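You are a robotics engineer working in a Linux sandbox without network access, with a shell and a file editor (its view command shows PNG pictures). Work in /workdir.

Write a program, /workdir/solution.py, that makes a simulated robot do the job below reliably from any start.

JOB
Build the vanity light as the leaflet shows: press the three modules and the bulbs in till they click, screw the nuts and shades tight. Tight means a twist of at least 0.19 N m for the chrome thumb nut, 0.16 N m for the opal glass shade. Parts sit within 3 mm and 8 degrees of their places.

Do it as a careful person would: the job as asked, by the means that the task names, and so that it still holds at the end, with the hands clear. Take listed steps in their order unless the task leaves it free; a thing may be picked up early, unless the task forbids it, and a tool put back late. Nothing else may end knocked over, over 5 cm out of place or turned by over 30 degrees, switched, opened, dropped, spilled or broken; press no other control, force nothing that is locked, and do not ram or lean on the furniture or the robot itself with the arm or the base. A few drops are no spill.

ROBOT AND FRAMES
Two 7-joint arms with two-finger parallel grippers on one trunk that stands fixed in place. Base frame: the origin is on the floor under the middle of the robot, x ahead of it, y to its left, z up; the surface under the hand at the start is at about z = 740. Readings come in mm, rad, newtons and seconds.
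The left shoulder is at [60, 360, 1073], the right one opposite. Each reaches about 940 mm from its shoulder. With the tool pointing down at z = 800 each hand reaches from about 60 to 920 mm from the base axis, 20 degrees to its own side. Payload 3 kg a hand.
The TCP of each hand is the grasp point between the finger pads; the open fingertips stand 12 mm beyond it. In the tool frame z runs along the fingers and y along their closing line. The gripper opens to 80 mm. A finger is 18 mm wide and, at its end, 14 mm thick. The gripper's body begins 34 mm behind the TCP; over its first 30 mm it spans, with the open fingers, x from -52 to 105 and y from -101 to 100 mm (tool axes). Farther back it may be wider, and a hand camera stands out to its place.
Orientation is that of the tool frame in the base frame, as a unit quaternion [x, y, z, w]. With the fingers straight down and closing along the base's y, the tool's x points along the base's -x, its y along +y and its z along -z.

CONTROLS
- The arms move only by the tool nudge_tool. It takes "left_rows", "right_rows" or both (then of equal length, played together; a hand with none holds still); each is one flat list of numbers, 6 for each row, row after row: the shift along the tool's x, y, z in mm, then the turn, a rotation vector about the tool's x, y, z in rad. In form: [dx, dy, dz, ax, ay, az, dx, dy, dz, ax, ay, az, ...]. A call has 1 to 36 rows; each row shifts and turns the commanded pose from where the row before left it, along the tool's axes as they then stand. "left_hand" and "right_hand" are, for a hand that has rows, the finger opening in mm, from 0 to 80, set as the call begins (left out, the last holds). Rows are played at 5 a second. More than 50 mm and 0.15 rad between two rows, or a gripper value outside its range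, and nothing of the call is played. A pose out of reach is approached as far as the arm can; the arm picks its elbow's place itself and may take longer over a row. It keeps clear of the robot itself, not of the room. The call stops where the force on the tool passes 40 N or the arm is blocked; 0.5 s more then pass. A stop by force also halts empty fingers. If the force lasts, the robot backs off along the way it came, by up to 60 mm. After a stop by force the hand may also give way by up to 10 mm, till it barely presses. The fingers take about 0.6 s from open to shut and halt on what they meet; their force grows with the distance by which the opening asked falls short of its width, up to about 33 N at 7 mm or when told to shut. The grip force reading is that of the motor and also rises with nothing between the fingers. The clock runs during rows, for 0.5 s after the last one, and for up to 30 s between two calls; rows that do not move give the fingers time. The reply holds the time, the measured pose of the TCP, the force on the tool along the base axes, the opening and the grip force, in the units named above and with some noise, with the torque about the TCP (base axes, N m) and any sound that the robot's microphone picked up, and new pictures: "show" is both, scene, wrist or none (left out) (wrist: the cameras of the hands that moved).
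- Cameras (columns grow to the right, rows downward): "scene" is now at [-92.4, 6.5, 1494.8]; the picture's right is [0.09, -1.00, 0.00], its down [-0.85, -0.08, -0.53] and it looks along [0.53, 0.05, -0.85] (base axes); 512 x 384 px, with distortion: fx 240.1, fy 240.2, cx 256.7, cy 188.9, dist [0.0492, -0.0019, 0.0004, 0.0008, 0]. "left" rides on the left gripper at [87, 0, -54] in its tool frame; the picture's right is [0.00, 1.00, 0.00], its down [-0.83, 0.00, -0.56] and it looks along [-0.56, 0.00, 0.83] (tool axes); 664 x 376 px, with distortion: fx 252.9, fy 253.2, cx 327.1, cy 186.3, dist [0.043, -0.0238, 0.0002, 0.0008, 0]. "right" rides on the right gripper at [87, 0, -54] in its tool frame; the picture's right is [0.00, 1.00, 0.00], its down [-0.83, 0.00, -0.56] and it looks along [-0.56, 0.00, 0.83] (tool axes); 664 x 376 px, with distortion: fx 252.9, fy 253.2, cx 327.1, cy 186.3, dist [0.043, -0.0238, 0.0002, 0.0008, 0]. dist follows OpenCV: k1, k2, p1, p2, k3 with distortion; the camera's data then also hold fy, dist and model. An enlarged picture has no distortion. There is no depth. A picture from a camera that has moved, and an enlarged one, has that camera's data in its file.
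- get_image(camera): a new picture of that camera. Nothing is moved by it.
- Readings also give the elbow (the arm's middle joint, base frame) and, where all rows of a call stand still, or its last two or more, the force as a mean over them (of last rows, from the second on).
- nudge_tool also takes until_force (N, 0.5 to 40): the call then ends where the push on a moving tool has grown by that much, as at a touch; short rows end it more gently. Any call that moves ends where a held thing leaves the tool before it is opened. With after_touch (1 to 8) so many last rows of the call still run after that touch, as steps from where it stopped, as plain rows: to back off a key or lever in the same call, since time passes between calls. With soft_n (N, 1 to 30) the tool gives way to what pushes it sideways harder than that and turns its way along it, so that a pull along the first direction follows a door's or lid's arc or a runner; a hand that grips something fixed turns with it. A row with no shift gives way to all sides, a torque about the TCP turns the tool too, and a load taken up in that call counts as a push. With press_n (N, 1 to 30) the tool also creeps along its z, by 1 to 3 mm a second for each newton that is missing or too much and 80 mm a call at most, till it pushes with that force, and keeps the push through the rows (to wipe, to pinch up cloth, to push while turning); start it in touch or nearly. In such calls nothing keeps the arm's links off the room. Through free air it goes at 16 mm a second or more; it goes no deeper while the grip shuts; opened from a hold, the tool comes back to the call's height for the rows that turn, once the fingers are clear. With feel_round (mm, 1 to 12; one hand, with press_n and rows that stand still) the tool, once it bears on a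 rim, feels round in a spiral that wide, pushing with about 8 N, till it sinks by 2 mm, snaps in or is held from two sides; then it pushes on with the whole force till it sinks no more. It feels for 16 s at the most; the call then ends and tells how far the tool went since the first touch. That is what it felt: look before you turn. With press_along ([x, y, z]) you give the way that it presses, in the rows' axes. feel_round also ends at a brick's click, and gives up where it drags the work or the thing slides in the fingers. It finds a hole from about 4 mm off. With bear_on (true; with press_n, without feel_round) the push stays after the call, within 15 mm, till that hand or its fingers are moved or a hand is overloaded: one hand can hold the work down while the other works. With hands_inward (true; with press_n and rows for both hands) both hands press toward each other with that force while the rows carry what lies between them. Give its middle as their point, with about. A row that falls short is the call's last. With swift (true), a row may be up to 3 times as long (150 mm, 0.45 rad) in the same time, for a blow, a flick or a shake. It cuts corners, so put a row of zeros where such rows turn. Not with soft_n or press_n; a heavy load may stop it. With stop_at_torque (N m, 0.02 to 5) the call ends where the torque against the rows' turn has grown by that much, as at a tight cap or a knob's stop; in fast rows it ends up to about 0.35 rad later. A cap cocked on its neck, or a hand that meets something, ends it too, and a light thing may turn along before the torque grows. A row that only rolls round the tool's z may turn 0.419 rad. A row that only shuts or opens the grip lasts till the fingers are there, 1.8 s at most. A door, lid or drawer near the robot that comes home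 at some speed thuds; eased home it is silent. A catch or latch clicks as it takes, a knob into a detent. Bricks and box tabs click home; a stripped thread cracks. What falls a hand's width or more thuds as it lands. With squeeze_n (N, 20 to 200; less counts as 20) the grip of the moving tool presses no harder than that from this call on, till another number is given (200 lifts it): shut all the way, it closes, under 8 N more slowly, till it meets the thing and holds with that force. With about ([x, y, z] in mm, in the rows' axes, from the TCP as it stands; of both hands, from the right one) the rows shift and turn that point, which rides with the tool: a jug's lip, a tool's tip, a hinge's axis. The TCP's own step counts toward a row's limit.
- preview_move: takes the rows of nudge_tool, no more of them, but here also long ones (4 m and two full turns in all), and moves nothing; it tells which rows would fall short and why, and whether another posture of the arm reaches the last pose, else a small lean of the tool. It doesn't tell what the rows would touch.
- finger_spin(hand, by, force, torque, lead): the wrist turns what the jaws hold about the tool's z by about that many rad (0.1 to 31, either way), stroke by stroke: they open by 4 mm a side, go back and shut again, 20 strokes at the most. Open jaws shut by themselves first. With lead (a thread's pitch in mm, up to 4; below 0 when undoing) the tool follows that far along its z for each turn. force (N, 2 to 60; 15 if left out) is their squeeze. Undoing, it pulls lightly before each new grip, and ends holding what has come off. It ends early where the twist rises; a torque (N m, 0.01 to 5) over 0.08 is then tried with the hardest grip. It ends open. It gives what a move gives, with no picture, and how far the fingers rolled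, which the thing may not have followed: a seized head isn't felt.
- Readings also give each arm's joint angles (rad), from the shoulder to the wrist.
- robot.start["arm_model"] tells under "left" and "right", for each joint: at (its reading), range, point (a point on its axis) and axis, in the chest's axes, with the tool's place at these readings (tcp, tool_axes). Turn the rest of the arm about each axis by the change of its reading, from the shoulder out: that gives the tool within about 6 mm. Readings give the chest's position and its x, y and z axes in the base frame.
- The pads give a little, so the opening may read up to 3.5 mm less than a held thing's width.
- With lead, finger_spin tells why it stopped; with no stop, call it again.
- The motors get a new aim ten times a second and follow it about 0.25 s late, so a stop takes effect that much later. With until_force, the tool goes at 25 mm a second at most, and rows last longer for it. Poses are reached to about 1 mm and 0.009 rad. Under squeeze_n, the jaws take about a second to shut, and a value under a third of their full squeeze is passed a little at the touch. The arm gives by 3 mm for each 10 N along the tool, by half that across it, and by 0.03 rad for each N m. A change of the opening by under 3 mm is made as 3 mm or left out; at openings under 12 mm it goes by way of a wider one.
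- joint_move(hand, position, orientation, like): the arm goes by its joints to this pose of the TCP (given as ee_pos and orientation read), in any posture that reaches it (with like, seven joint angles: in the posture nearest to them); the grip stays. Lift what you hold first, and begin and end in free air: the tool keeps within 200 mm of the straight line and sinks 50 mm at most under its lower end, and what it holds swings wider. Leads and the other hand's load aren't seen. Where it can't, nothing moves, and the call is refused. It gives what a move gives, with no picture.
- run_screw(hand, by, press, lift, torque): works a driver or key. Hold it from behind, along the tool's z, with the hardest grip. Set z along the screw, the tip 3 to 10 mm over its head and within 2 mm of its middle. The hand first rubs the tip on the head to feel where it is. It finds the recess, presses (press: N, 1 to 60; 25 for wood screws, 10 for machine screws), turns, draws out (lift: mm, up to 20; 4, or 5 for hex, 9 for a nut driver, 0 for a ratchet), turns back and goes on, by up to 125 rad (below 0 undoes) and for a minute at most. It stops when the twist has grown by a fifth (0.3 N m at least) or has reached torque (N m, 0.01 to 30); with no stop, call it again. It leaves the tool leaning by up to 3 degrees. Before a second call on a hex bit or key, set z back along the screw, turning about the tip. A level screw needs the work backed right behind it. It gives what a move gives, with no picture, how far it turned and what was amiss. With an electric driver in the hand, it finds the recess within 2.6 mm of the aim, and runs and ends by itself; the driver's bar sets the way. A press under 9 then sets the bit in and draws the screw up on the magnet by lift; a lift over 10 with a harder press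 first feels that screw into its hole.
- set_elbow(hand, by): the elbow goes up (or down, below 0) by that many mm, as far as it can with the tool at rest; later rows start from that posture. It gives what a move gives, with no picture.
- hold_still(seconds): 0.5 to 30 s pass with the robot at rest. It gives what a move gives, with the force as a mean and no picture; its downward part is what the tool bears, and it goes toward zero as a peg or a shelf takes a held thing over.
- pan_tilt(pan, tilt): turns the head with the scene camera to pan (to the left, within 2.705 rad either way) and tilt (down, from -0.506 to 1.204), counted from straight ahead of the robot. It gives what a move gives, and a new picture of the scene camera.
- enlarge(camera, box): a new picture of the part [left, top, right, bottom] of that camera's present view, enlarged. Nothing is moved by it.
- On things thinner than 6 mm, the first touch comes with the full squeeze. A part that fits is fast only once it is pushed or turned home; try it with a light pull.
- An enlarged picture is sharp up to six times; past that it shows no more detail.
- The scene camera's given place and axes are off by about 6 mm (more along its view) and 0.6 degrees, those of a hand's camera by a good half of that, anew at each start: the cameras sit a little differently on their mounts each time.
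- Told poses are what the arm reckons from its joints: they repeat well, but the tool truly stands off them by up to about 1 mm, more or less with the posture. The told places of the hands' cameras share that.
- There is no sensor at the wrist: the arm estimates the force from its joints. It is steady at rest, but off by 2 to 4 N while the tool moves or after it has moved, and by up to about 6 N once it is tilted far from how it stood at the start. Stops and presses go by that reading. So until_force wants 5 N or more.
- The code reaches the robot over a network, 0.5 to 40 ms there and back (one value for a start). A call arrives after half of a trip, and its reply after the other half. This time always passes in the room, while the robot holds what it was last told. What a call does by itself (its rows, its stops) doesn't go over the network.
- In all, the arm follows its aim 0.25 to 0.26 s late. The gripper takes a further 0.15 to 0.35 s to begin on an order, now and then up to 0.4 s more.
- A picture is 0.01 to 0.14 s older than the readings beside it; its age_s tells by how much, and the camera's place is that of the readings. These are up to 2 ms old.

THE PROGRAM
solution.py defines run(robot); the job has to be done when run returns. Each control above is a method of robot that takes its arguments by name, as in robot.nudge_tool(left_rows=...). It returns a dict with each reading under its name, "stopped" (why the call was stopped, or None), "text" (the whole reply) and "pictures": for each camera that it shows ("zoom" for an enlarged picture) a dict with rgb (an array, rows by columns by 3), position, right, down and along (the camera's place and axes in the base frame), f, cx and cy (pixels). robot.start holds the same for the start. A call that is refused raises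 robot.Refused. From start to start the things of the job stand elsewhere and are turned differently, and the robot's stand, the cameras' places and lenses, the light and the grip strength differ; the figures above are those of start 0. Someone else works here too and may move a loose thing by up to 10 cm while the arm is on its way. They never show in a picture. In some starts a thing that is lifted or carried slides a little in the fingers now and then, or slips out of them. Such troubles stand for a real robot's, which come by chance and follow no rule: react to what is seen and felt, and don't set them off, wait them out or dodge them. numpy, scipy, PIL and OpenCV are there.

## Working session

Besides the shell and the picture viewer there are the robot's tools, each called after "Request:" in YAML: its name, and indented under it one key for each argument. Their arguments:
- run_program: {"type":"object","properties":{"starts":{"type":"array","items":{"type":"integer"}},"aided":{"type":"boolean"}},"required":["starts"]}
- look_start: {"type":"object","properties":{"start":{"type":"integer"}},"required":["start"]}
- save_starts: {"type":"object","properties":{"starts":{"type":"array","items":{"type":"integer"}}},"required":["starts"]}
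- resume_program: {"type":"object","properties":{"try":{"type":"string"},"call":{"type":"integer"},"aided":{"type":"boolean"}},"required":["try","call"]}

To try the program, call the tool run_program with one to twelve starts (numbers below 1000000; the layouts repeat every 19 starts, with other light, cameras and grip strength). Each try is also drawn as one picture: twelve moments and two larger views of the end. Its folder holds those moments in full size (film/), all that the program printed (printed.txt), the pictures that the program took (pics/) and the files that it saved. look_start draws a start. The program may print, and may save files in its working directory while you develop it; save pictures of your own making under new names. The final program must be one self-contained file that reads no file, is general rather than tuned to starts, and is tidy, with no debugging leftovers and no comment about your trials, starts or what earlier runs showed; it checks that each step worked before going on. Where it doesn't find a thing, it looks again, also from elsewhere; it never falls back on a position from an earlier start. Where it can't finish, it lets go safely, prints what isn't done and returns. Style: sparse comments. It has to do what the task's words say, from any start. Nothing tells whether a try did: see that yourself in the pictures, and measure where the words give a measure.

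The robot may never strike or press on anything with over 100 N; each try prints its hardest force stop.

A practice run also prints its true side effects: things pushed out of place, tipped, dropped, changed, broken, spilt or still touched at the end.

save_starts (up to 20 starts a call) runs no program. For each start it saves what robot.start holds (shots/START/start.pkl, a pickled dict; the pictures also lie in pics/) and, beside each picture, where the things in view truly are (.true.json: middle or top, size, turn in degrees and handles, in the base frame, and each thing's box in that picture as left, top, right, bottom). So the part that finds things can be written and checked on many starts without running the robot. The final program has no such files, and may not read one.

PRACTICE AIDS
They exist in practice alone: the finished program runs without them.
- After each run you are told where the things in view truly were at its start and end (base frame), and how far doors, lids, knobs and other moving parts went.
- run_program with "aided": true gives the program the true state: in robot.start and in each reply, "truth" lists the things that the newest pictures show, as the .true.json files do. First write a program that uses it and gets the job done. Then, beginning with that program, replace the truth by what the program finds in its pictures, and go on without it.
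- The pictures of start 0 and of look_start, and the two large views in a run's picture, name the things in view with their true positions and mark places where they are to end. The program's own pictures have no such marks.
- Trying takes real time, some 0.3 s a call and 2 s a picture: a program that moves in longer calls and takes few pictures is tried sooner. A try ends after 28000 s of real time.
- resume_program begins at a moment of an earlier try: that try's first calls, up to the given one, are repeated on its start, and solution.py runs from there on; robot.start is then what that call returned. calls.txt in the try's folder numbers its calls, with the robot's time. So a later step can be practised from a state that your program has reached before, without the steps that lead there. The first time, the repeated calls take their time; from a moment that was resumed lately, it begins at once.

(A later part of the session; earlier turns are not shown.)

View /tmp/a.png

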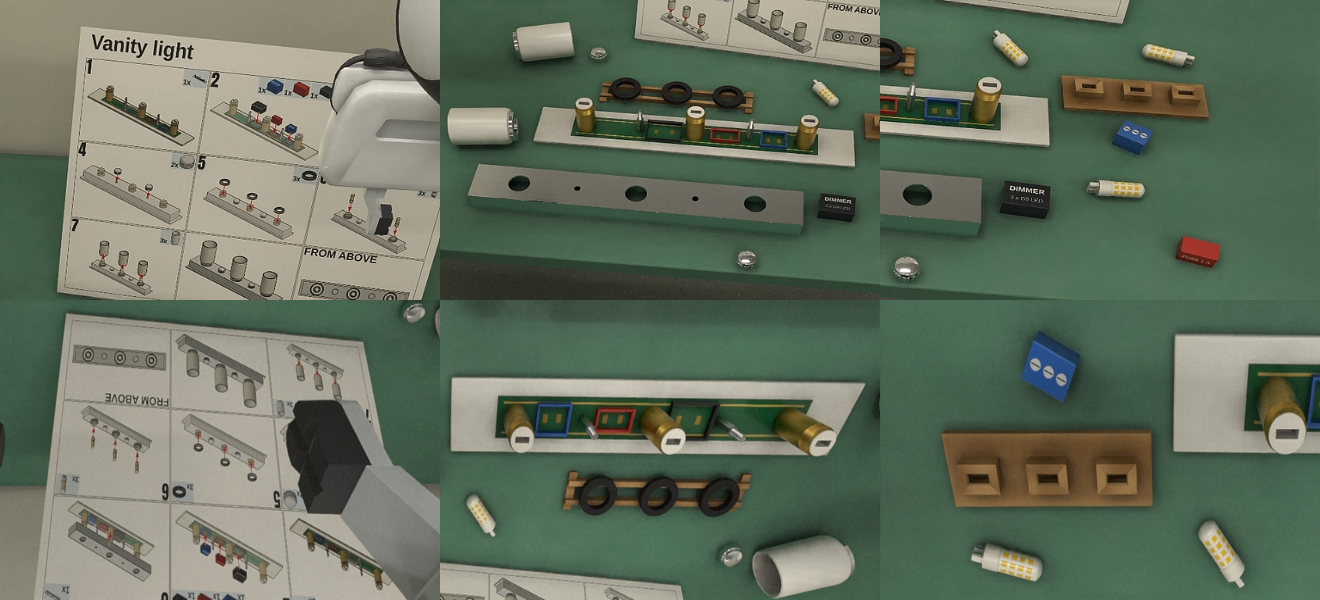

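Request:
run_program:
  starts: [105,107,108,109,110,111,113,2004,31337,77001,450123,987654]
  aided: false

```text
start 105: the program ran to its end; ended at 2104 s after 1032 calls; force stops 0; side effects: none; picture: runs/043_start105/film.png
truly, at the start (base frame, mm): lamp base middle [670.0, -52.0, 768.0], turned -92.0 degrees; chrome cover middle [547.0, -83.0, 755.0], turned 98.0 degrees; black seal ring middle [776.0, 42.0, 753.0], turned -96.0 degrees; black seal ring middle [767.0, -32.0, 753.0], turned -96.0 degrees; black seal ring middle [759.0, -105.0, 753.0], turned -96.0 degrees; black dimmer module middle [522.0, -370.0, 750.0], turned -178.0 degrees; red fuse carrier middle [760.0, -215.0, 748.0], turned -62.0 degrees; blue terminal block middle [460.0, -290.0, 749.0], turned -88.0 degrees; chrome thumb nut middle [456.0, -169.0, 748.0], turned -58.0 degrees; chrome thumb nut middle [774.0, 259.0, 748.0], turned 24.0 degrees; capsule bulb middle [624.0, -368.0, 748.0], turned -127.0 degrees; capsule bulb middle [845.0, -368.0, 748.0], turned 165.0 degrees; capsule bulb middle [494.0, -430.0, 748.0], turned 17.0 degrees; opal glass shade middle [661.0, 382.0, 767.0], turned -15.0 degrees; opal glass shade middle [527.0, 221.0, 767.0], turned -126.0 degrees; opal glass shade middle [580.0, 420.0, 767.0], turned 177.0 degrees
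truly, at the end (base frame, mm): lamp base middle [667.0, -53.0, 768.0], turned -92.0 degrees; chrome cover middle [666.0, -53.0, 761.0], turned 88.0 degrees; black seal ring middle [673.0, 96.0, 780.0], turned -114.0 degrees; black seal ring middle [667.0, -53.0, 780.0], turned -109.0 degrees; black seal ring middle [661.0, -203.0, 780.0], turned -117.0 degrees; red fuse carrier middle [665.0, -95.0, 758.0], turned -92.0 degrees; chrome thumb nut middle [670.0, 22.0, 784.0], turned -74.0 degrees; chrome thumb nut middle [664.0, -128.0, 784.0], turned -3.0 degrees; capsule bulb middle [667.0, -53.0, 815.0], turned -92.0 degrees; opal glass shade middle [667.0, -53.0, 826.0], turned -94.0 degrees; opal glass shade middle [661.0, -203.0, 826.0], turned -133.0 degrees; opal glass shade middle [673.0, 97.0, 826.0], turned 65.0 degrees
nut tightened to 0.31 N m
nut tightened to 0.32 N m
the bulb slipped out of the fingers; trying again
shade tightened to 0.42 N m
shade tightened to 0.63 N m
shade tightened to 0.33 N m
the vanity light is built

start 107: the program ran to its end; ended at 1816 s after 924 calls; force stops 0; side effects: none; picture: runs/043_start107/film.png
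truly, at the start (base frame, mm): lamp base middle [546.0, 86.0, 768.0], turned -89.0 degrees; chrome cover middle [430.0, 116.0, 755.0], turned 91.0 degrees; black seal ring middle [656.0, 118.0, 753.0], turned -76.0 degrees; black seal ring middle [675.0, 47.0, 753.0], turned -76.0 degrees; black seal ring middle [693.0, -25.0, 753.0], turned -76.0 degrees; black dimmer module middle [370.0, -385.0, 750.0], turned 179.0 degrees; red fuse carrier middle [368.0, -191.0, 748.0], turned 53.0 degrees; blue terminal block middle [707.0, -421.0, 749.0], turned -99.0 degrees; chrome thumb nut middle [672.0, -105.0, 748.0], turned -167.0 degrees; chrome thumb nut middle [501.0, 340.0, 748.0], turned 146.0 degrees; capsule bulb middle [459.0, -391.0, 748.0], turned 84.0 degrees; capsule bulb middle [698.0, -275.0, 748.0], turned 38.0 degrees; capsule bulb middle [612.0, -111.0, 748.0], turned -87.0 degrees; opal glass shade middle [675.0, 447.0, 767.0], turned -126.0 degrees; opal glass shade middle [526.0, 478.0, 767.0], turned 118.0 degrees; opal glass shade middle [661.0, 242.0, 767.0], turned -45.0 degrees
truly, at the end (base frame, mm): lamp base middle [544.0, 86.0, 768.0], turned -89.0 degrees; chrome cover middle [544.0, 86.0, 761.0], turned 91.0 degrees; black seal ring middle [546.0, -64.0, 780.0], turned -94.0 degrees; black seal ring middle [543.0, 86.0, 780.0], turned -81.0 degrees; black seal ring middle [540.0, 236.0, 780.0], turned -66.0 degrees; chrome thumb nut middle [542.0, 161.0, 784.0], turned 148.0 degrees; chrome thumb nut middle [545.0, 11.0, 784.0], turned -164.0 degrees; capsule bulb middle [544.0, 86.0, 815.0], turned -90.0 degrees; capsule bulb middle [547.0, -64.0, 815.0], turned -88.0 degrees; opal glass shade middle [544.0, 86.0, 826.0], turned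 -110.0 degrees; opal glass shade middle [541.0, 236.0, 826.0], turned 143.0 degrees; opal glass shade middle [547.0, -64.0, 826.0], turned -144.0 degrees
nut tightened to 0.44 N m
nut tightened to 0.29 N m
shade tightened to 0.35 N m
shade tightened to 0.49 N m
shade tightened to 0.43 N m
the vanity light is built

start 108: the program ran to its end; ended at 1909 s after 968 calls; force stops 0; side effects: none; picture: runs/043_start108/film.png
truly, at the start (base frame, mm): lamp base middle [516.0, 72.0, 768.0], turned -92.0 degrees; chrome cover middle [392.0, 73.0, 755.0], turned 87.0 degrees; black seal ring middle [645.0, 62.0, 753.0], turned -95.0 degrees; black seal ring middle [638.0, -12.0, 753.0], turned -95.0 degrees; black seal ring middle [632.0, -85.0, 753.0], turned -95.0 degrees; black dimmer module middle [346.0, -409.0, 750.0], turned 34.0 degrees; red fuse carrier middle [622.0, -308.0, 748.0], turned 42.0 degrees; blue terminal block middle [330.0, -271.0, 749.0], turned 36.0 degrees; chrome thumb nut middle [619.0, -170.0, 748.0], turned 50.0 degrees; chrome thumb nut middle [318.0, 191.0, 748.0], turned 116.0 degrees; capsule bulb middle [641.0, -410.0, 748.0], turned 81.0 degrees; capsule bulb middle [437.0, -402.0, 748.0], turned 48.0 degrees; capsule bulb middle [368.0, -185.0, 748.0], turned -118.0 degrees; opal glass shade middle [334.0, 354.0, 767.0], turned -79.0 degrees; opal glass shade middle [633.0, 362.0, 767.0], turned 37.0 degrees; opal glass shade middle [532.0, 499.0, 767.0], turned 34.0 degrees
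truly, at the end (base frame, mm): lamp base middle [515.0, 74.0, 768.0], turned -92.0 degrees; chrome cover middle [514.0, 73.0, 761.0], turned 88.0 degrees; black seal ring middle [521.0, 223.0, 780.0], turned -101.0 degrees; black seal ring middle [515.0, 73.0, 780.0], turned -96.0 degrees; black seal ring middle [508.0, -77.0, 780.0], turned -120.0 degrees; red fuse carrier middle [513.0, 32.0, 758.0], turned -92.0 degrees; chrome thumb nut middle [511.0, -1.0, 784.0], turned 35.0 degrees; chrome thumb nut middle [518.0, 148.0, 784.0], turned 134.0 degrees; capsule bulb middle [508.0, -76.0, 815.0], turned 88.0 degrees; opal glass shade middle [515.0, 74.0, 826.0], turned -122.0 degrees; opal glass shade middle [508.0, -76.0, 826.0], turned 52.0 degrees; opal glass shade middle [521.0, 223.0, 826.0], turned -54.0 degrees
nut tightened to 0.37 N m
nut tightened to 0.29 N m
shade tightened to 0.29 N m
shade tightened to 0.55 N m
shade tightened to 0.61 N m
the vanity light is built

start 109: the program ran to its end; ended at 1737 s after 870 calls; force stops 1, the hardest at 40 N; side effects: none; picture: runs/043_start109/film.png
truly, at the start (base frame, mm): lamp base middle [534.0, 33.0, 768.0], turned -89.0 degrees; chrome cover middle [380.0, 199.0, 755.0], turned -94.0 degrees; black seal ring middle [638.0, 21.0, 753.0], turned -80.0 degrees; black seal ring middle [651.0, -52.0, 753.0], turned -80.0 degrees; black seal ring middle [664.0, -125.0, 753.0], turned -80.0 degrees; black dimmer module middle [404.0, -141.0, 750.0], turned -55.0 degrees; red fuse carrier middle [655.0, -363.0, 748.0], turned 57.0 degrees; blue terminal block middle [376.0, -350.0, 749.0], turned -135.0 degrees; chrome thumb nut middle [391.0, -58.0, 748.0], turned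 -55.0 degrees; chrome thumb nut middle [626.0, 300.0, 748.0], turned -49.0 degrees; capsule bulb middle [461.0, -419.0, 748.0], turned -46.0 degrees; capsule bulb middle [595.0, -230.0, 750.0], turned 18.0 degrees; capsule bulb middle [659.0, -417.0, 748.0], turned -177.0 degrees; opal glass shade middle [687.0, 206.0, 782.0], turned -91.0 degrees; opal glass shade middle [647.0, 388.0, 767.0], turned 22.0 degrees; opal glass shade middle [509.0, 377.0, 767.0], turned 50.0 degrees
truly, at the end (base frame, mm): lamp base middle [529.0, 36.0, 768.0], turned -90.0 degrees; chrome cover middle [529.0, 36.0, 761.0], turned -89.0 degrees; black seal ring middle [530.0, -114.0, 780.0], turned -65.0 degrees; black seal ring middle [528.0, 36.0, 780.0], turned -79.0 degrees; black seal ring middle [529.0, 185.0, 780.0], turned -74.0 degrees; red fuse carrier middle [529.0, -6.0, 758.0], turned 90.0 degrees; chrome thumb nut middle [529.0, -39.0, 784.0], turned -72.0 degrees; chrome thumb nut middle [529.0, 111.0, 784.0], turned 3.0 degrees; capsule bulb middle [530.0, -114.0, 815.0], turned -90.0 degrees; capsule bulb middle [528.0, 186.0, 815.0], turned -88.0 degrees; opal glass shade middle [528.0, 186.0, 826.0], turned -104.0 degrees; opal glass shade middle [529.0, 36.0, 826.0], turned 64.0 degrees; opal glass shade middle [530.0, -114.0, 826.0], turned 105.0 degrees
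nut tightened to 0.30 N m
nut tightened to 0.31 N m
shade tightened to 0.30 N m
shade tightened to 0.55 N m
shade tightened to 0.34 N m
the vanity light is built

start 110: the program ran to its end; ended at 2079 s after 1042 calls; force stops 0; side effects: none; picture: runs/043_start110/film.png
truly, at the start (base frame, mm): lamp base middle [548.0, 23.0, 768.0], turned -91.0 degrees; chrome cover middle [450.0, -2.0, 755.0], turned -89.0 degrees; black seal ring middle [651.0, 86.0, 753.0], turned -95.0 degrees; black seal ring middle [645.0, 13.0, 753.0], turned -95.0 degrees; black seal ring middle [638.0, -61.0, 753.0], turned -95.0 degrees; black dimmer module middle [370.0, -62.0, 750.0], turned 46.0 degrees; red fuse carrier middle [675.0, -307.0, 748.0], turned -41.0 degrees; blue terminal block middle [714.0, -215.0, 749.0], turned 104.0 degrees; chrome thumb nut middle [386.0, -315.0, 748.0], turned 37.0 degrees; chrome thumb nut middle [436.0, 273.0, 748.0], turned -177.0 degrees; capsule bulb middle [531.0, -424.0, 748.0], turned -39.0 degrees; capsule bulb middle [498.0, -263.0, 748.0], turned -149.0 degrees; capsule bulb middle [640.0, -354.0, 751.0], turned 52.0 degrees; opal glass shade middle [816.0, 284.0, 767.0], turned 68.0 degrees; opal glass shade middle [532.0, 357.0, 767.0], turned 3.0 degrees; opal glass shade middle [685.0, 217.0, 767.0], turned 128.0 degrees
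truly, at the end (base frame, mm): lamp base middle [545.0, 22.0, 768.0], turned -92.0 degrees; chrome cover middle [544.0, 23.0, 761.0], turned -92.0 degrees; black seal ring middle [550.0, 172.0, 780.0], turned -119.0 degrees; black seal ring middle [545.0, 22.0, 780.0], turned -57.0 degrees; black seal ring middle [540.0, -129.0, 780.0], turned -122.0 degrees; red fuse carrier middle [544.0, -20.0, 758.0], turned -92.0 degrees; blue terminal block middle [542.0, -87.0, 757.0], turned -92.0 degrees; chrome thumb nut middle [547.0, 97.0, 784.0], turned 23.0 degrees; chrome thumb nut middle [543.0, -53.0, 784.0], turned 160.0 degrees; capsule bulb middle [540.0, -128.0, 815.0], turned -90.0 degrees; capsule bulb middle [545.0, 22.0, 815.0], turned -92.0 degrees; opal glass shade middle [550.0, 172.0, 826.0], turned 87.0 degrees; opal glass shade middle [545.0, 22.0, 826.0], turned -149.0 degrees; opal glass shade middle [540.0, -128.0, 826.0], turned 87.0 degrees
nut tightened to 0.33 N m
nut tightened to 0.34 N m
shade tightened to 0.41 N m
shade tightened to 0.35 N m
shade tightened to 0.31 N m
the vanity light is built

start 111: the program ran to its end; ended at 1960 s after 978 calls; force stops 0; side effects: none; picture: runs/043_start111/film.png
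truly, at the start (base frame, mm): lamp base middle [532.0, -7.0, 768.0], turned -86.0 degrees; chrome cover middle [400.0, 66.0, 755.0], turned -93.0 degrees; black seal ring middle [678.0, 42.0, 753.0], turned -89.0 degrees; black seal ring middle [679.0, -32.0, 753.0], turned -89.0 degrees; black seal ring middle [681.0, -106.0, 753.0], turned -89.0 degrees; black dimmer module middle [644.0, -198.0, 750.0], turned -38.0 degrees; red fuse carrier middle [446.0, -384.0, 748.0], turned 50.0 degrees; blue terminal block middle [662.0, -449.0, 749.0], turned -146.0 degrees; chrome thumb nut middle [748.0, -299.0, 748.0], turned 118.0 degrees; chrome thumb nut middle [601.0, 433.0, 748.0], turned -15.0 degrees; capsule bulb middle [734.0, -239.0, 748.0], turned 173.0 degrees; capsule bulb middle [408.0, -284.0, 748.0], turned -63.0 degrees; capsule bulb middle [498.0, -281.0, 748.0], turned -29.0 degrees; opal glass shade middle [669.0, 244.0, 767.0], turned -151.0 degrees; opal glass shade middle [428.0, 392.0, 767.0], turned 53.0 degrees; opal glass shade middle [550.0, 283.0, 767.0], turned -77.0 degrees
truly, at the end (base frame, mm): lamp base middle [529.0, -8.0, 768.0], turned -87.0 degrees; chrome cover middle [529.0, -9.0, 761.0], turned -86.0 degrees; black seal ring middle [520.0, 141.0, 780.0], turned -88.0 degrees; black seal ring middle [530.0, -8.0, 780.0], turned -116.0 degrees; black seal ring middle [539.0, -158.0, 780.0], turned -87.0 degrees; black dimmer module middle [527.0, 34.0, 758.0], turned 93.0 degrees; chrome thumb nut middle [525.0, 67.0, 784.0], turned 60.0 degrees; chrome thumb nut middle [534.0, -83.0, 784.0], turned -59.0 degrees; capsule bulb middle [521.0, 142.0, 815.0], turned -87.0 degrees; capsule bulb middle [538.0, -158.0, 815.0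], turned -87.0 degrees; opal glass shade middle [529.0, -8.0, 826.0], turned 97.0 degrees; opal glass shade middle [521.0, 142.0, 826.0], turned -114.0 degrees; opal glass shade middle [538.0, -158.0, 826.0], turned -144.0 degrees
the fuse slipped out of the fingers; trying again
nut tightened to 0.31 N m
nut tightened to 0.32 N m
shade tightened to 0.35 N m
shade tightened to 0.32 N m
shade tightened to 0.51 N m
the vanity light is built

start 113: the program ran to its end; ended at 1801 s after 910 calls; force stops 0; side effects: none; picture: runs/043_start113/film.png
truly, at the start (base frame, mm): lamp base middle [589.0, 112.0, 768.0], turned -88.0 degrees; chrome cover middle [504.0, 84.0, 755.0], turned -90.0 degrees; black seal ring middle [699.0, 108.0, 753.0], turned -96.0 degrees; black seal ring middle [691.0, 35.0, 753.0], turned -96.0 degrees; black seal ring middle [684.0, -39.0, 753.0], turned -96.0 degrees; black dimmer module middle [566.0, -299.0, 750.0], turned -138.0 degrees; red fuse carrier middle [487.0, -288.0, 748.0], turned -126.0 degrees; blue terminal block middle [543.0, -216.0, 749.0], turned 118.0 degrees; chrome thumb nut middle [490.0, -162.0, 748.0], turned -178.0 degrees; chrome thumb nut middle [693.0, 241.0, 748.0], turned 158.0 degrees; capsule bulb middle [687.0, -86.0, 752.0], turned 11.0 degrees; capsule bulb middle [432.0, -3.0, 748.0], turned -76.0 degrees; capsule bulb middle [761.0, -104.0, 748.0], turned -112.0 degrees; opal glass shade middle [687.0, 360.0, 767.0], turned -102.0 degrees; opal glass shade middle [495.0, 422.0, 767.0], turned -106.0 degrees; opal glass shade middle [631.0, 483.0, 767.0], turned -162.0 degrees
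truly, at the end (base frame, mm): lamp base middle [588.0, 114.0, 768.0], turned -89.0 degrees; chrome cover middle [589.0, 115.0, 761.0], turned -89.0 degrees; black seal ring middle [584.0, 263.0, 780.0], turned -97.0 degrees; black seal ring middle [588.0, 113.0, 780.0], turned -91.0 degrees; black seal ring middle [591.0, -36.0, 780.0], turned -107.0 degrees; black dimmer module middle [587.0, 156.0, 758.0], turned -89.0 degrees; blue terminal block middle [590.0, 5.0, 757.0], turned -88.0 degrees; chrome thumb nut middle [586.0, 189.0, 784.0], turned 171.0 degrees; chrome thumb nut middle [590.0, 39.0, 784.0], turned -168.0 degrees; capsule bulb middle [591.0, -36.0, 815.0], turned -89.0 degrees; capsule bulb middle [588.0, 114.0, 815.0], turned 92.0 degrees; capsule bulb middle [585.0, 264.0, 815.0], turned -88.0 degrees; opal glass shade middle [591.0, -36.0, 826.0], turned 63.0 degrees; opal glass shade middle [588.0, 114.0, 826.0], turned -119.0 degrees; opal glass shade middle [585.0, 264.0, 826.0], turned 155.0 degrees
the dimmer has been moved; trying again
nut tightened to 0.37 N m
nut tightened to 0.30 N m
shade tightened to 0.57 N m
shade tightened to 0.67 N m
shade tightened to 0.30 N m
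the vanity light is built

start 2004: the program ran to its end; ended at 2125 s after 1115 calls; force stops 0; side effects: none; picture: runs/043_start2004/film.png
truly, at the start (base frame, mm): lamp base middle [603.0, 117.0, 768.0], turned -91.0 degrees; chrome cover middle [513.0, 59.0, 755.0], turned -89.0 degrees; black seal ring middle [709.0, 51.0, 753.0], turned -81.0 degrees; black seal ring middle [720.0, -22.0, 753.0], turned -81.0 degrees; black seal ring middle [732.0, -95.0, 753.0], turned -81.0 degrees; black dimmer module middle [770.0, -249.0, 750.0], turned 59.0 degrees; red fuse carrier middle [423.0, -150.0, 748.0], turned 158.0 degrees; blue terminal block middle [582.0, -374.0, 749.0], turned 105.0 degrees; chrome thumb nut middle [414.0, -22.0, 748.0], turned 156.0 degrees; chrome thumb nut middle [443.0, 184.0, 748.0], turned -16.0 degrees; capsule bulb middle [420.0, -301.0, 748.0], turned -79.0 degrees; capsule bulb middle [517.0, -274.0, 748.0], turned -51.0 degrees; capsule bulb middle [473.0, -213.0, 748.0], turned -153.0 degrees; opal glass shade middle [742.0, 250.0, 767.0], turned -32.0 degrees; opal glass shade middle [722.0, 417.0, 767.0], turned 43.0 degrees; opal glass shade middle [619.0, 438.0, 767.0], turned -86.0 degrees
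truly, at the end (base frame, mm): lamp base middle [600.0, 116.0, 768.0], turned -92.0 degrees; chrome cover middle [599.0, 116.0, 761.0], turned -92.0 degrees; black seal ring middle [595.0, -35.0, 780.0], turned -72.0 degrees; black seal ring middle [600.0, 115.0, 780.0], turned -106.0 degrees; black seal ring middle [604.0, 265.0, 780.0], turned -79.0 degrees; black dimmer module middle [601.0, 158.0, 758.0], turned 88.0 degrees; chrome thumb nut middle [602.0, 191.0, 784.0], turned 129.0 degrees; chrome thumb nut middle [598.0, 41.0, 784.0], turned -27.0 degrees; opal glass shade middle [596.0, -34.0, 826.0], turned -141.0 degrees; opal glass shade middle [604.0, 266.0, 826.0], turned -31.0 degrees; opal glass shade middle [600.0, 116.0, 826.0], turned -130.0 degrees
nut tightened to 0.32 N m
nut tightened to 0.39 N m
shade tightened to 0.57 N m
shade tightened to 0.31 N m
the shade slipped out of the fingers; trying again
the shade slipped out of the fingers; trying again
shade tightened to 0.37 N m
the vanity light is built

start 31337: the program ran to its end; ended at 2002 s after 1013 calls; force stops 0; side effects: none; picture: runs/043_start31337/film.png
truly, at the start (base frame, mm): lamp base middle [525.0, -45.0, 768.0], turned -90.0 degrees; chrome cover middle [374.0, -81.0, 755.0], turned -88.0 degrees; black seal ring middle [609.0, -11.0, 753.0], turned -91.0 degrees; black seal ring middle [607.0, -85.0, 753.0], turned -91.0 degrees; black seal ring middle [605.0, -159.0, 753.0], turned -91.0 degrees; black dimmer module middle [429.0, -398.0, 750.0], turned -16.0 degrees; red fuse carrier middle [632.0, -406.0, 748.0], turned 55.0 degrees; blue terminal block middle [439.0, -325.0, 749.0], turned 37.0 degrees; chrome thumb nut middle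 [559.0, -524.0, 748.0], turned -62.0 degrees; chrome thumb nut middle [309.0, 42.0, 748.0], turned -100.0 degrees; capsule bulb middle [492.0, -352.0, 748.0], turned -85.0 degrees; capsule bulb middle [458.0, -163.0, 748.0], turned -92.0 degrees; capsule bulb middle [347.0, -452.0, 748.0], turned 66.0 degrees; opal glass shade middle [686.0, 211.0, 767.0], turned -46.0 degrees; opal glass shade middle [713.0, 311.0, 767.0], turned 178.0 degrees; opal glass shade middle [533.0, 369.0, 767.0], turned 38.0 degrees
truly, at the end (base frame, mm): lamp base middle [521.0, -44.0, 768.0], turned -90.0 degrees; chrome cover middle [521.0, -43.0, 761.0], turned -90.0 degrees; black seal ring middle [521.0, 106.0, 780.0], turned -129.0 degrees; black seal ring middle [521.0, -44.0, 780.0], turned -65.0 degrees; black seal ring middle [521.0, -194.0, 780.0], turned -94.0 degrees; red fuse carrier middle [521.0, -86.0, 758.0], turned -90.0 degrees; blue terminal block middle [521.0, -153.0, 757.0], turned 90.0 degrees; chrome thumb nut middle [521.0, 31.0, 784.0], turned -80.0 degrees; chrome thumb nut middle [521.0, -119.0, 784.0], turned -80.0 degrees; capsule bulb middle [521.0, -44.0, 815.0], turned -91.0 degrees; capsule bulb middle [521.0, -194.0, 815.0], turned 90.0 degrees; opal glass shade middle [521.0, -194.0, 826.0], turned 86.0 degrees; opal glass shade middle [521.0, 106.0, 826.0], turned 129.0 degrees; opal glass shade middle [521.0, -44.0, 826.0], turned 149.0 degrees
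the fuse has been moved; trying again
there was no room to grip the cover; trying again
there was no room to grip the cover; trying again
nut tightened to 0.41 N m
nut tightened to 0.36 N m
shade tightened to 0.70 N m
shade tightened to 0.31 N m
shade tightened to 0.46 N m
the vanity light is built

start 77001: the program ran to its end; ended at 2124 s after 1054 calls; force stops 1, the hardest at 40 N; side effects: none; picture: runs/043_start77001/film.png
truly, at the start (base frame, mm): lamp base middle [516.0, 72.0, 768.0], turned -92.0 degrees; chrome cover middle [392.0, 73.0, 755.0], turned 87.0 degrees; black seal ring middle [645.0, 62.0, 753.0], turned -95.0 degrees; black seal ring middle [638.0, -12.0, 753.0], turned -95.0 degrees; black seal ring middle [632.0, -85.0, 753.0], turned -95.0 degrees; black dimmer module middle [346.0, -409.0, 750.0], turned 34.0 degrees; red fuse carrier middle [622.0, -308.0, 748.0], turned 42.0 degrees; blue terminal block middle [330.0, -271.0, 749.0], turned 36.0 degrees; chrome thumb nut middle [619.0, -170.0, 748.0], turned 50.0 degrees; chrome thumb nut middle [318.0, 191.0, 748.0], turned 116.0 degrees; capsule bulb middle [641.0, -410.0, 748.0], turned 81.0 degrees; capsule bulb middle [437.0, -402.0, 748.0], turned 48.0 degrees; capsule bulb middle [368.0, -185.0, 748.0], turned -118.0 degrees; opal glass shade middle [334.0, 354.0, 767.0], turned -79.0 degrees; opal glass shade middle [633.0, 362.0, 767.0], turned 37.0 degrees; opal glass shade middle [532.0, 499.0, 767.0], turned 34.0 degrees
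truly, at the end (base frame, mm): lamp base middle [513.0, 70.0, 768.0], turned -93.0 degrees; chrome cover middle [513.0, 69.0, 761.0], turned 88.0 degrees; black seal ring middle [520.0, 220.0, 780.0], turned -109.0 degrees; black seal ring middle [513.0, 70.0, 780.0], turned -101.0 degrees; black seal ring middle [506.0, -80.0, 780.0], turned -121.0 degrees; chrome thumb nut middle [509.0, -5.0, 784.0], turned 25.0 degrees; chrome thumb nut middle [516.0, 145.0, 784.0], turned 67.0 degrees; capsule bulb middle [506.0, -80.0, 815.0], turned 89.0 degrees; opal glass shade middle [513.0, 70.0, 826.0], turned -122.0 degrees; opal glass shade middle [506.0, -80.0, 826.0], turned 58.0 degrees; opal glass shade middle [520.0, 220.0, 826.0], turned -34.0 degrees
nut tightened to 0.45 N m
nut tightened to 0.31 N m
shade tightened to 0.25 N m
shade tightened to 0.60 N m
shade tightened to 0.47 N m
the vanity light is built

start 450123: the program ran to its end; ended at 1942 s after 969 calls; force stops 1, the hardest at 40 N; side effects: none; picture: runs/043_start450123/film.png
truly, at the start (base frame, mm): lamp base middle [516.0, 72.0, 768.0], turned -92.0 degrees; chrome cover middle [392.0, 73.0, 755.0], turned 87.0 degrees; black seal ring middle [645.0, 62.0, 753.0], turned -95.0 degrees; black seal ring middle [638.0, -12.0, 753.0], turned -95.0 degrees; black seal ring middle [632.0, -85.0, 753.0], turned -95.0 degrees; black dimmer module middle [346.0, -409.0, 750.0], turned 34.0 degrees; red fuse carrier middle [622.0, -308.0, 748.0], turned 42.0 degrees; blue terminal block middle [330.0, -271.0, 749.0], turned 36.0 degrees; chrome thumb nut middle [619.0, -170.0, 748.0], turned 50.0 degrees; chrome thumb nut middle [318.0, 191.0, 748.0], turned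 116.0 degrees; capsule bulb middle [641.0, -410.0, 748.0], turned 81.0 degrees; capsule bulb middle [437.0, -402.0, 748.0], turned 48.0 degrees; capsule bulb middle [368.0, -185.0, 748.0], turned -118.0 degrees; opal glass shade middle [334.0, 354.0, 767.0], turned -79.0 degrees; opal glass shade middle [633.0, 362.0, 767.0], turned 37.0 degrees; opal glass shade middle [532.0, 499.0, 767.0], turned 34.0 degrees
truly, at the end (base frame, mm): lamp base middle [513.0, 72.0, 768.0], turned -92.0 degrees; chrome cover middle [513.0, 73.0, 761.0], turned 88.0 degrees; black seal ring middle [519.0, 222.0, 780.0], turned -114.0 degrees; black seal ring middle [513.0, 72.0, 780.0], turned -115.0 degrees; black seal ring middle [507.0, -78.0, 780.0], turned -117.0 degrees; chrome thumb nut middle [510.0, -3.0, 784.0], turned 39.0 degrees; chrome thumb nut middle [517.0, 147.0, 784.0], turned 135.0 degrees; capsule bulb middle [507.0, -78.0, 815.0], turned 88.0 degrees; opal glass shade middle [513.0, 72.0, 826.0], turned -114.0 degrees; opal glass shade middle [507.0, -78.0, 826.0], turned 54.0 degrees; opal glass shade middle [520.0, 222.0, 826.0], turned -32.0 degrees
nut tightened to 0.29 N m
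nut tightened to 0.33 N m
shade tightened to 0.36 N m
shade tightened to 0.34 N m
shade tightened to 0.54 N m
the vanity light is built

start 987654: the program ran to its end; ended at 2232 s after 1176 calls; force stops 0; side effects: none; picture: runs/043_start987654/film.png
truly, at the start (base frame, mm): lamp base middle [548.0, 23.0, 768.0], turned -91.0 degrees; chrome cover middle [450.0, -2.0, 755.0], turned -89.0 degrees; black seal ring middle [651.0, 86.0, 753.0], turned -95.0 degrees; black seal ring middle [645.0, 13.0, 753.0], turned -95.0 degrees; black seal ring middle [638.0, -61.0, 753.0], turned -95.0 degrees; black dimmer module middle [370.0, -62.0, 750.0], turned 46.0 degrees; red fuse carrier middle [675.0, -307.0, 748.0], turned -41.0 degrees; blue terminal block middle [714.0, -215.0, 749.0], turned 104.0 degrees; chrome thumb nut middle [386.0, -315.0, 748.0], turned 37.0 degrees; chrome thumb nut middle [436.0, 273.0, 748.0], turned -177.0 degrees; capsule bulb middle [531.0, -424.0, 748.0], turned -39.0 degrees; capsule bulb middle [498.0, -263.0, 748.0], turned -149.0 degrees; capsule bulb middle [640.0, -354.0, 751.0], turned 52.0 degrees; opal glass shade middle [816.0, 284.0, 767.0], turned 68.0 degrees; opal glass shade middle [532.0, 357.0, 767.0], turned 3.0 degrees; opal glass shade middle [685.0, 217.0, 767.0], turned 128.0 degrees
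truly, at the end (base frame, mm): lamp base middle [546.0, 24.0, 768.0], turned -91.0 degrees; chrome cover middle [546.0, 23.0, 761.0], turned -91.0 degrees; black seal ring middle [550.0, 173.0, 780.0], turned -110.0 degrees; black seal ring middle [546.0, 23.0, 780.0], turned -120.0 degrees; black seal ring middle [542.0, -127.0, 780.0], turned -123.0 degrees; blue terminal block middle [543.0, -85.0, 757.0], turned -92.0 degrees; chrome thumb nut middle [548.0, 99.0, 784.0], turned 24.0 degrees; chrome thumb nut middle [544.0, -51.0, 784.0], turned 166.0 degrees; capsule bulb middle [542.0, -126.0, 815.0], turned -96.0 degrees; opal glass shade middle [550.0, 174.0, 826.0], turned 74.0 degrees; opal glass shade middle [546.0, 24.0, 826.0], turned -163.0 degrees; opal glass shade middle [542.0, -126.0, 826.0], turned -111.0 degrees
nut tightened to 0.38 N m
nut tightened to 0.31 N m
the shade slipped out of the fingers; trying again
the fingers did not close on the shade; trying again
the shade slipped out of the fingers; trying again
shade tightened to 0.25 N m
shade tightened to 0.50 N m
shade tightened to 0.26 N m
the vanity light is built
```

```bash
cd /workdir/dev; python3 chk.py 043 105:667,-53,-92 107:544,86,-89 108:515,74,-92 109:529,36,-90 110:545,22,-92 111:529,-8,-87 113:588,114,-89 2004:600,116,-92 31337:521,-44,-90 77001:513,70,-93 450123:513,72,-92 987654:546,24,-91; cmp ../solution.py ../runs/043_start105/solution.py && cmp ../solution.py ../runs/042_start95/solution.py && echo same; cd ../runs; grep -c "slipped" 04[23]_start*/printed.txt | grep -v ":0"; cat 04[23]_start*/printed.txt | grep -E "tightened" | awk '{print $1,$4}' | sort | awk '!s[$1]++'
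```

```text
same
042_start100/printed.txt:1
042_start98/printed.txt:1
042_start99/printed.txt:1
043_start105/printed.txt:1
043_start111/printed.txt:1
043_start2004/printed.txt:2
043_start987654/printed.txt:2
nut 0.29
shade 0.25
```

View /tmp/a.png

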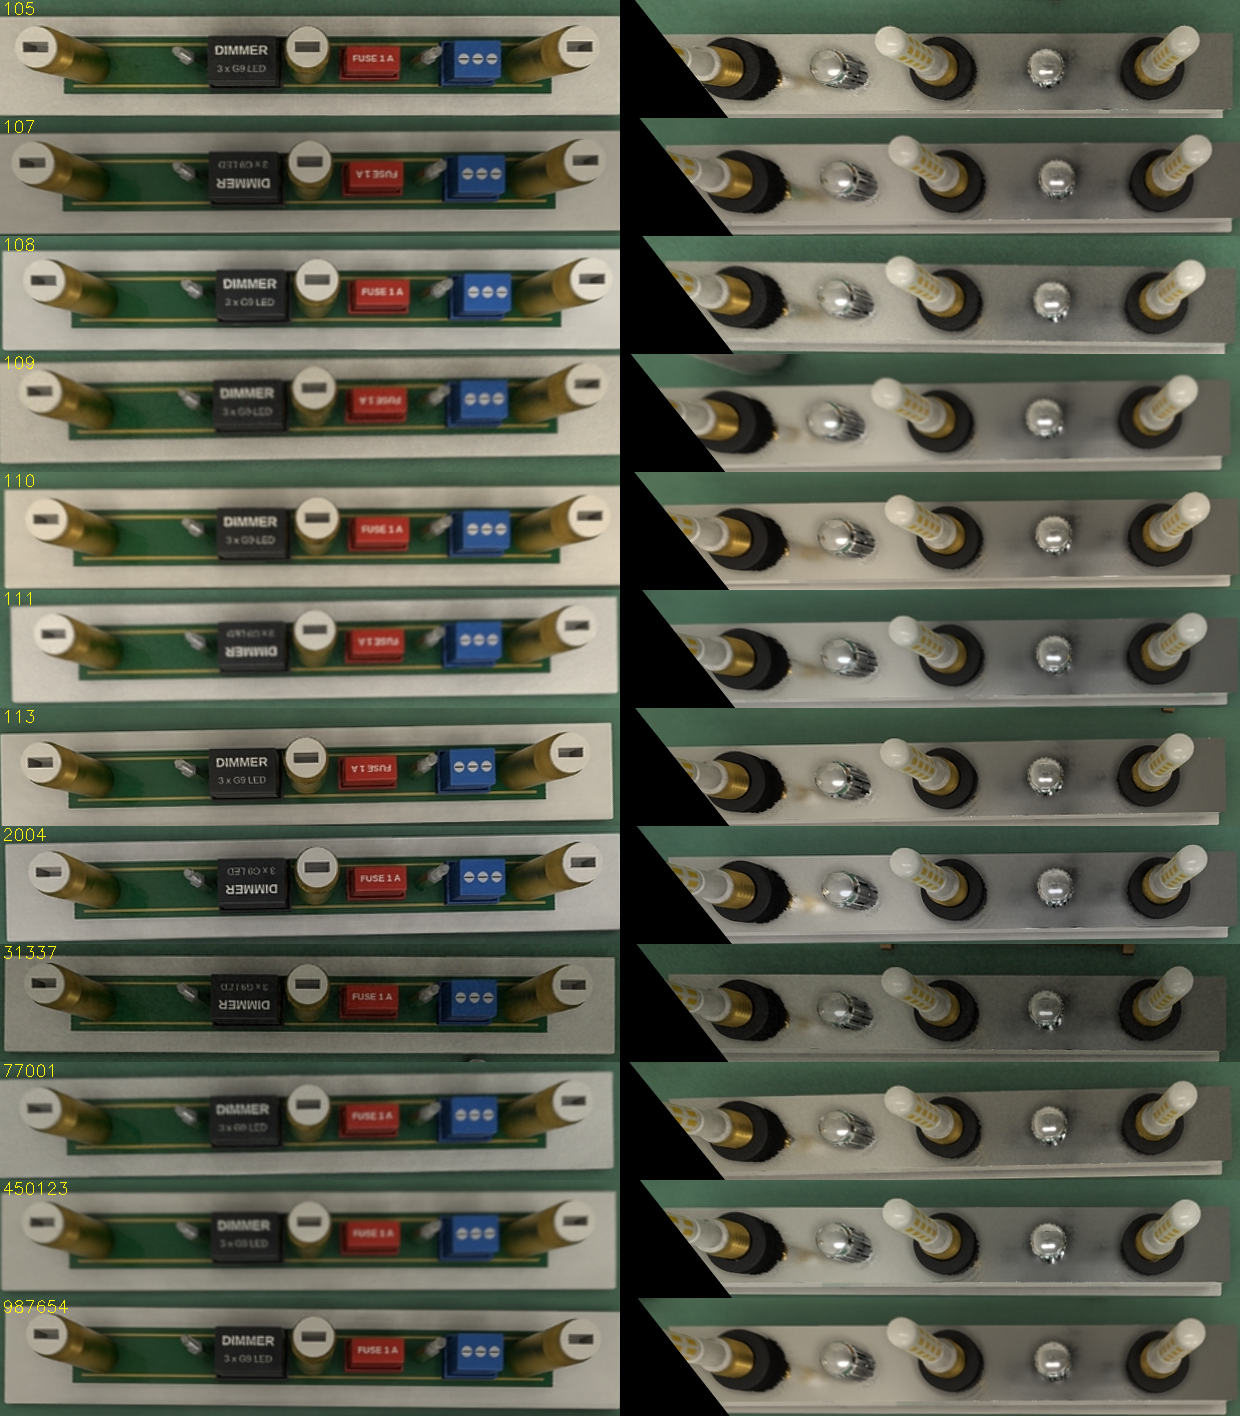

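View /workdir/runs/043_start987654/film.png

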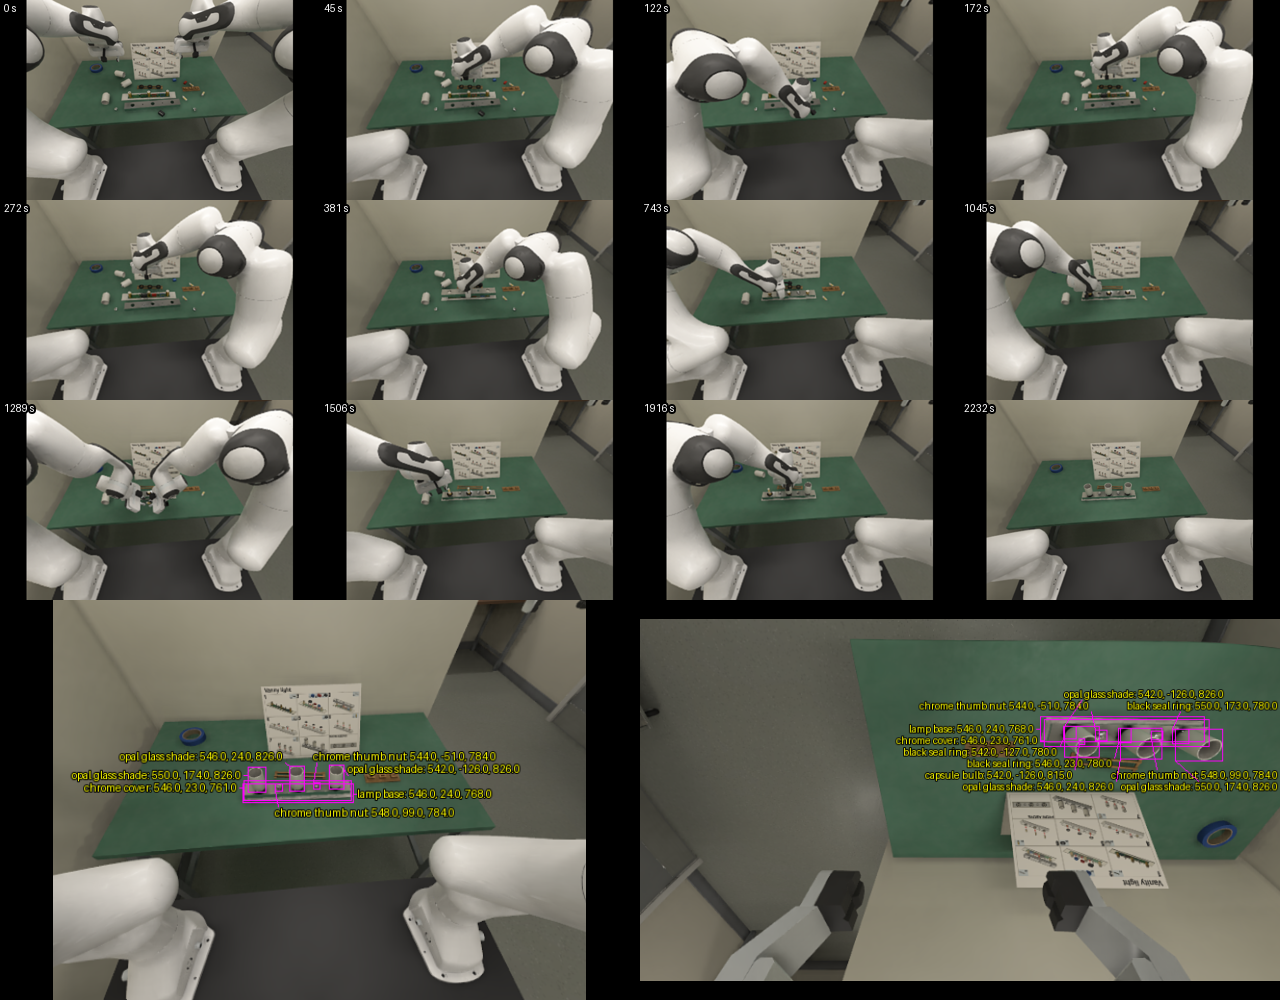

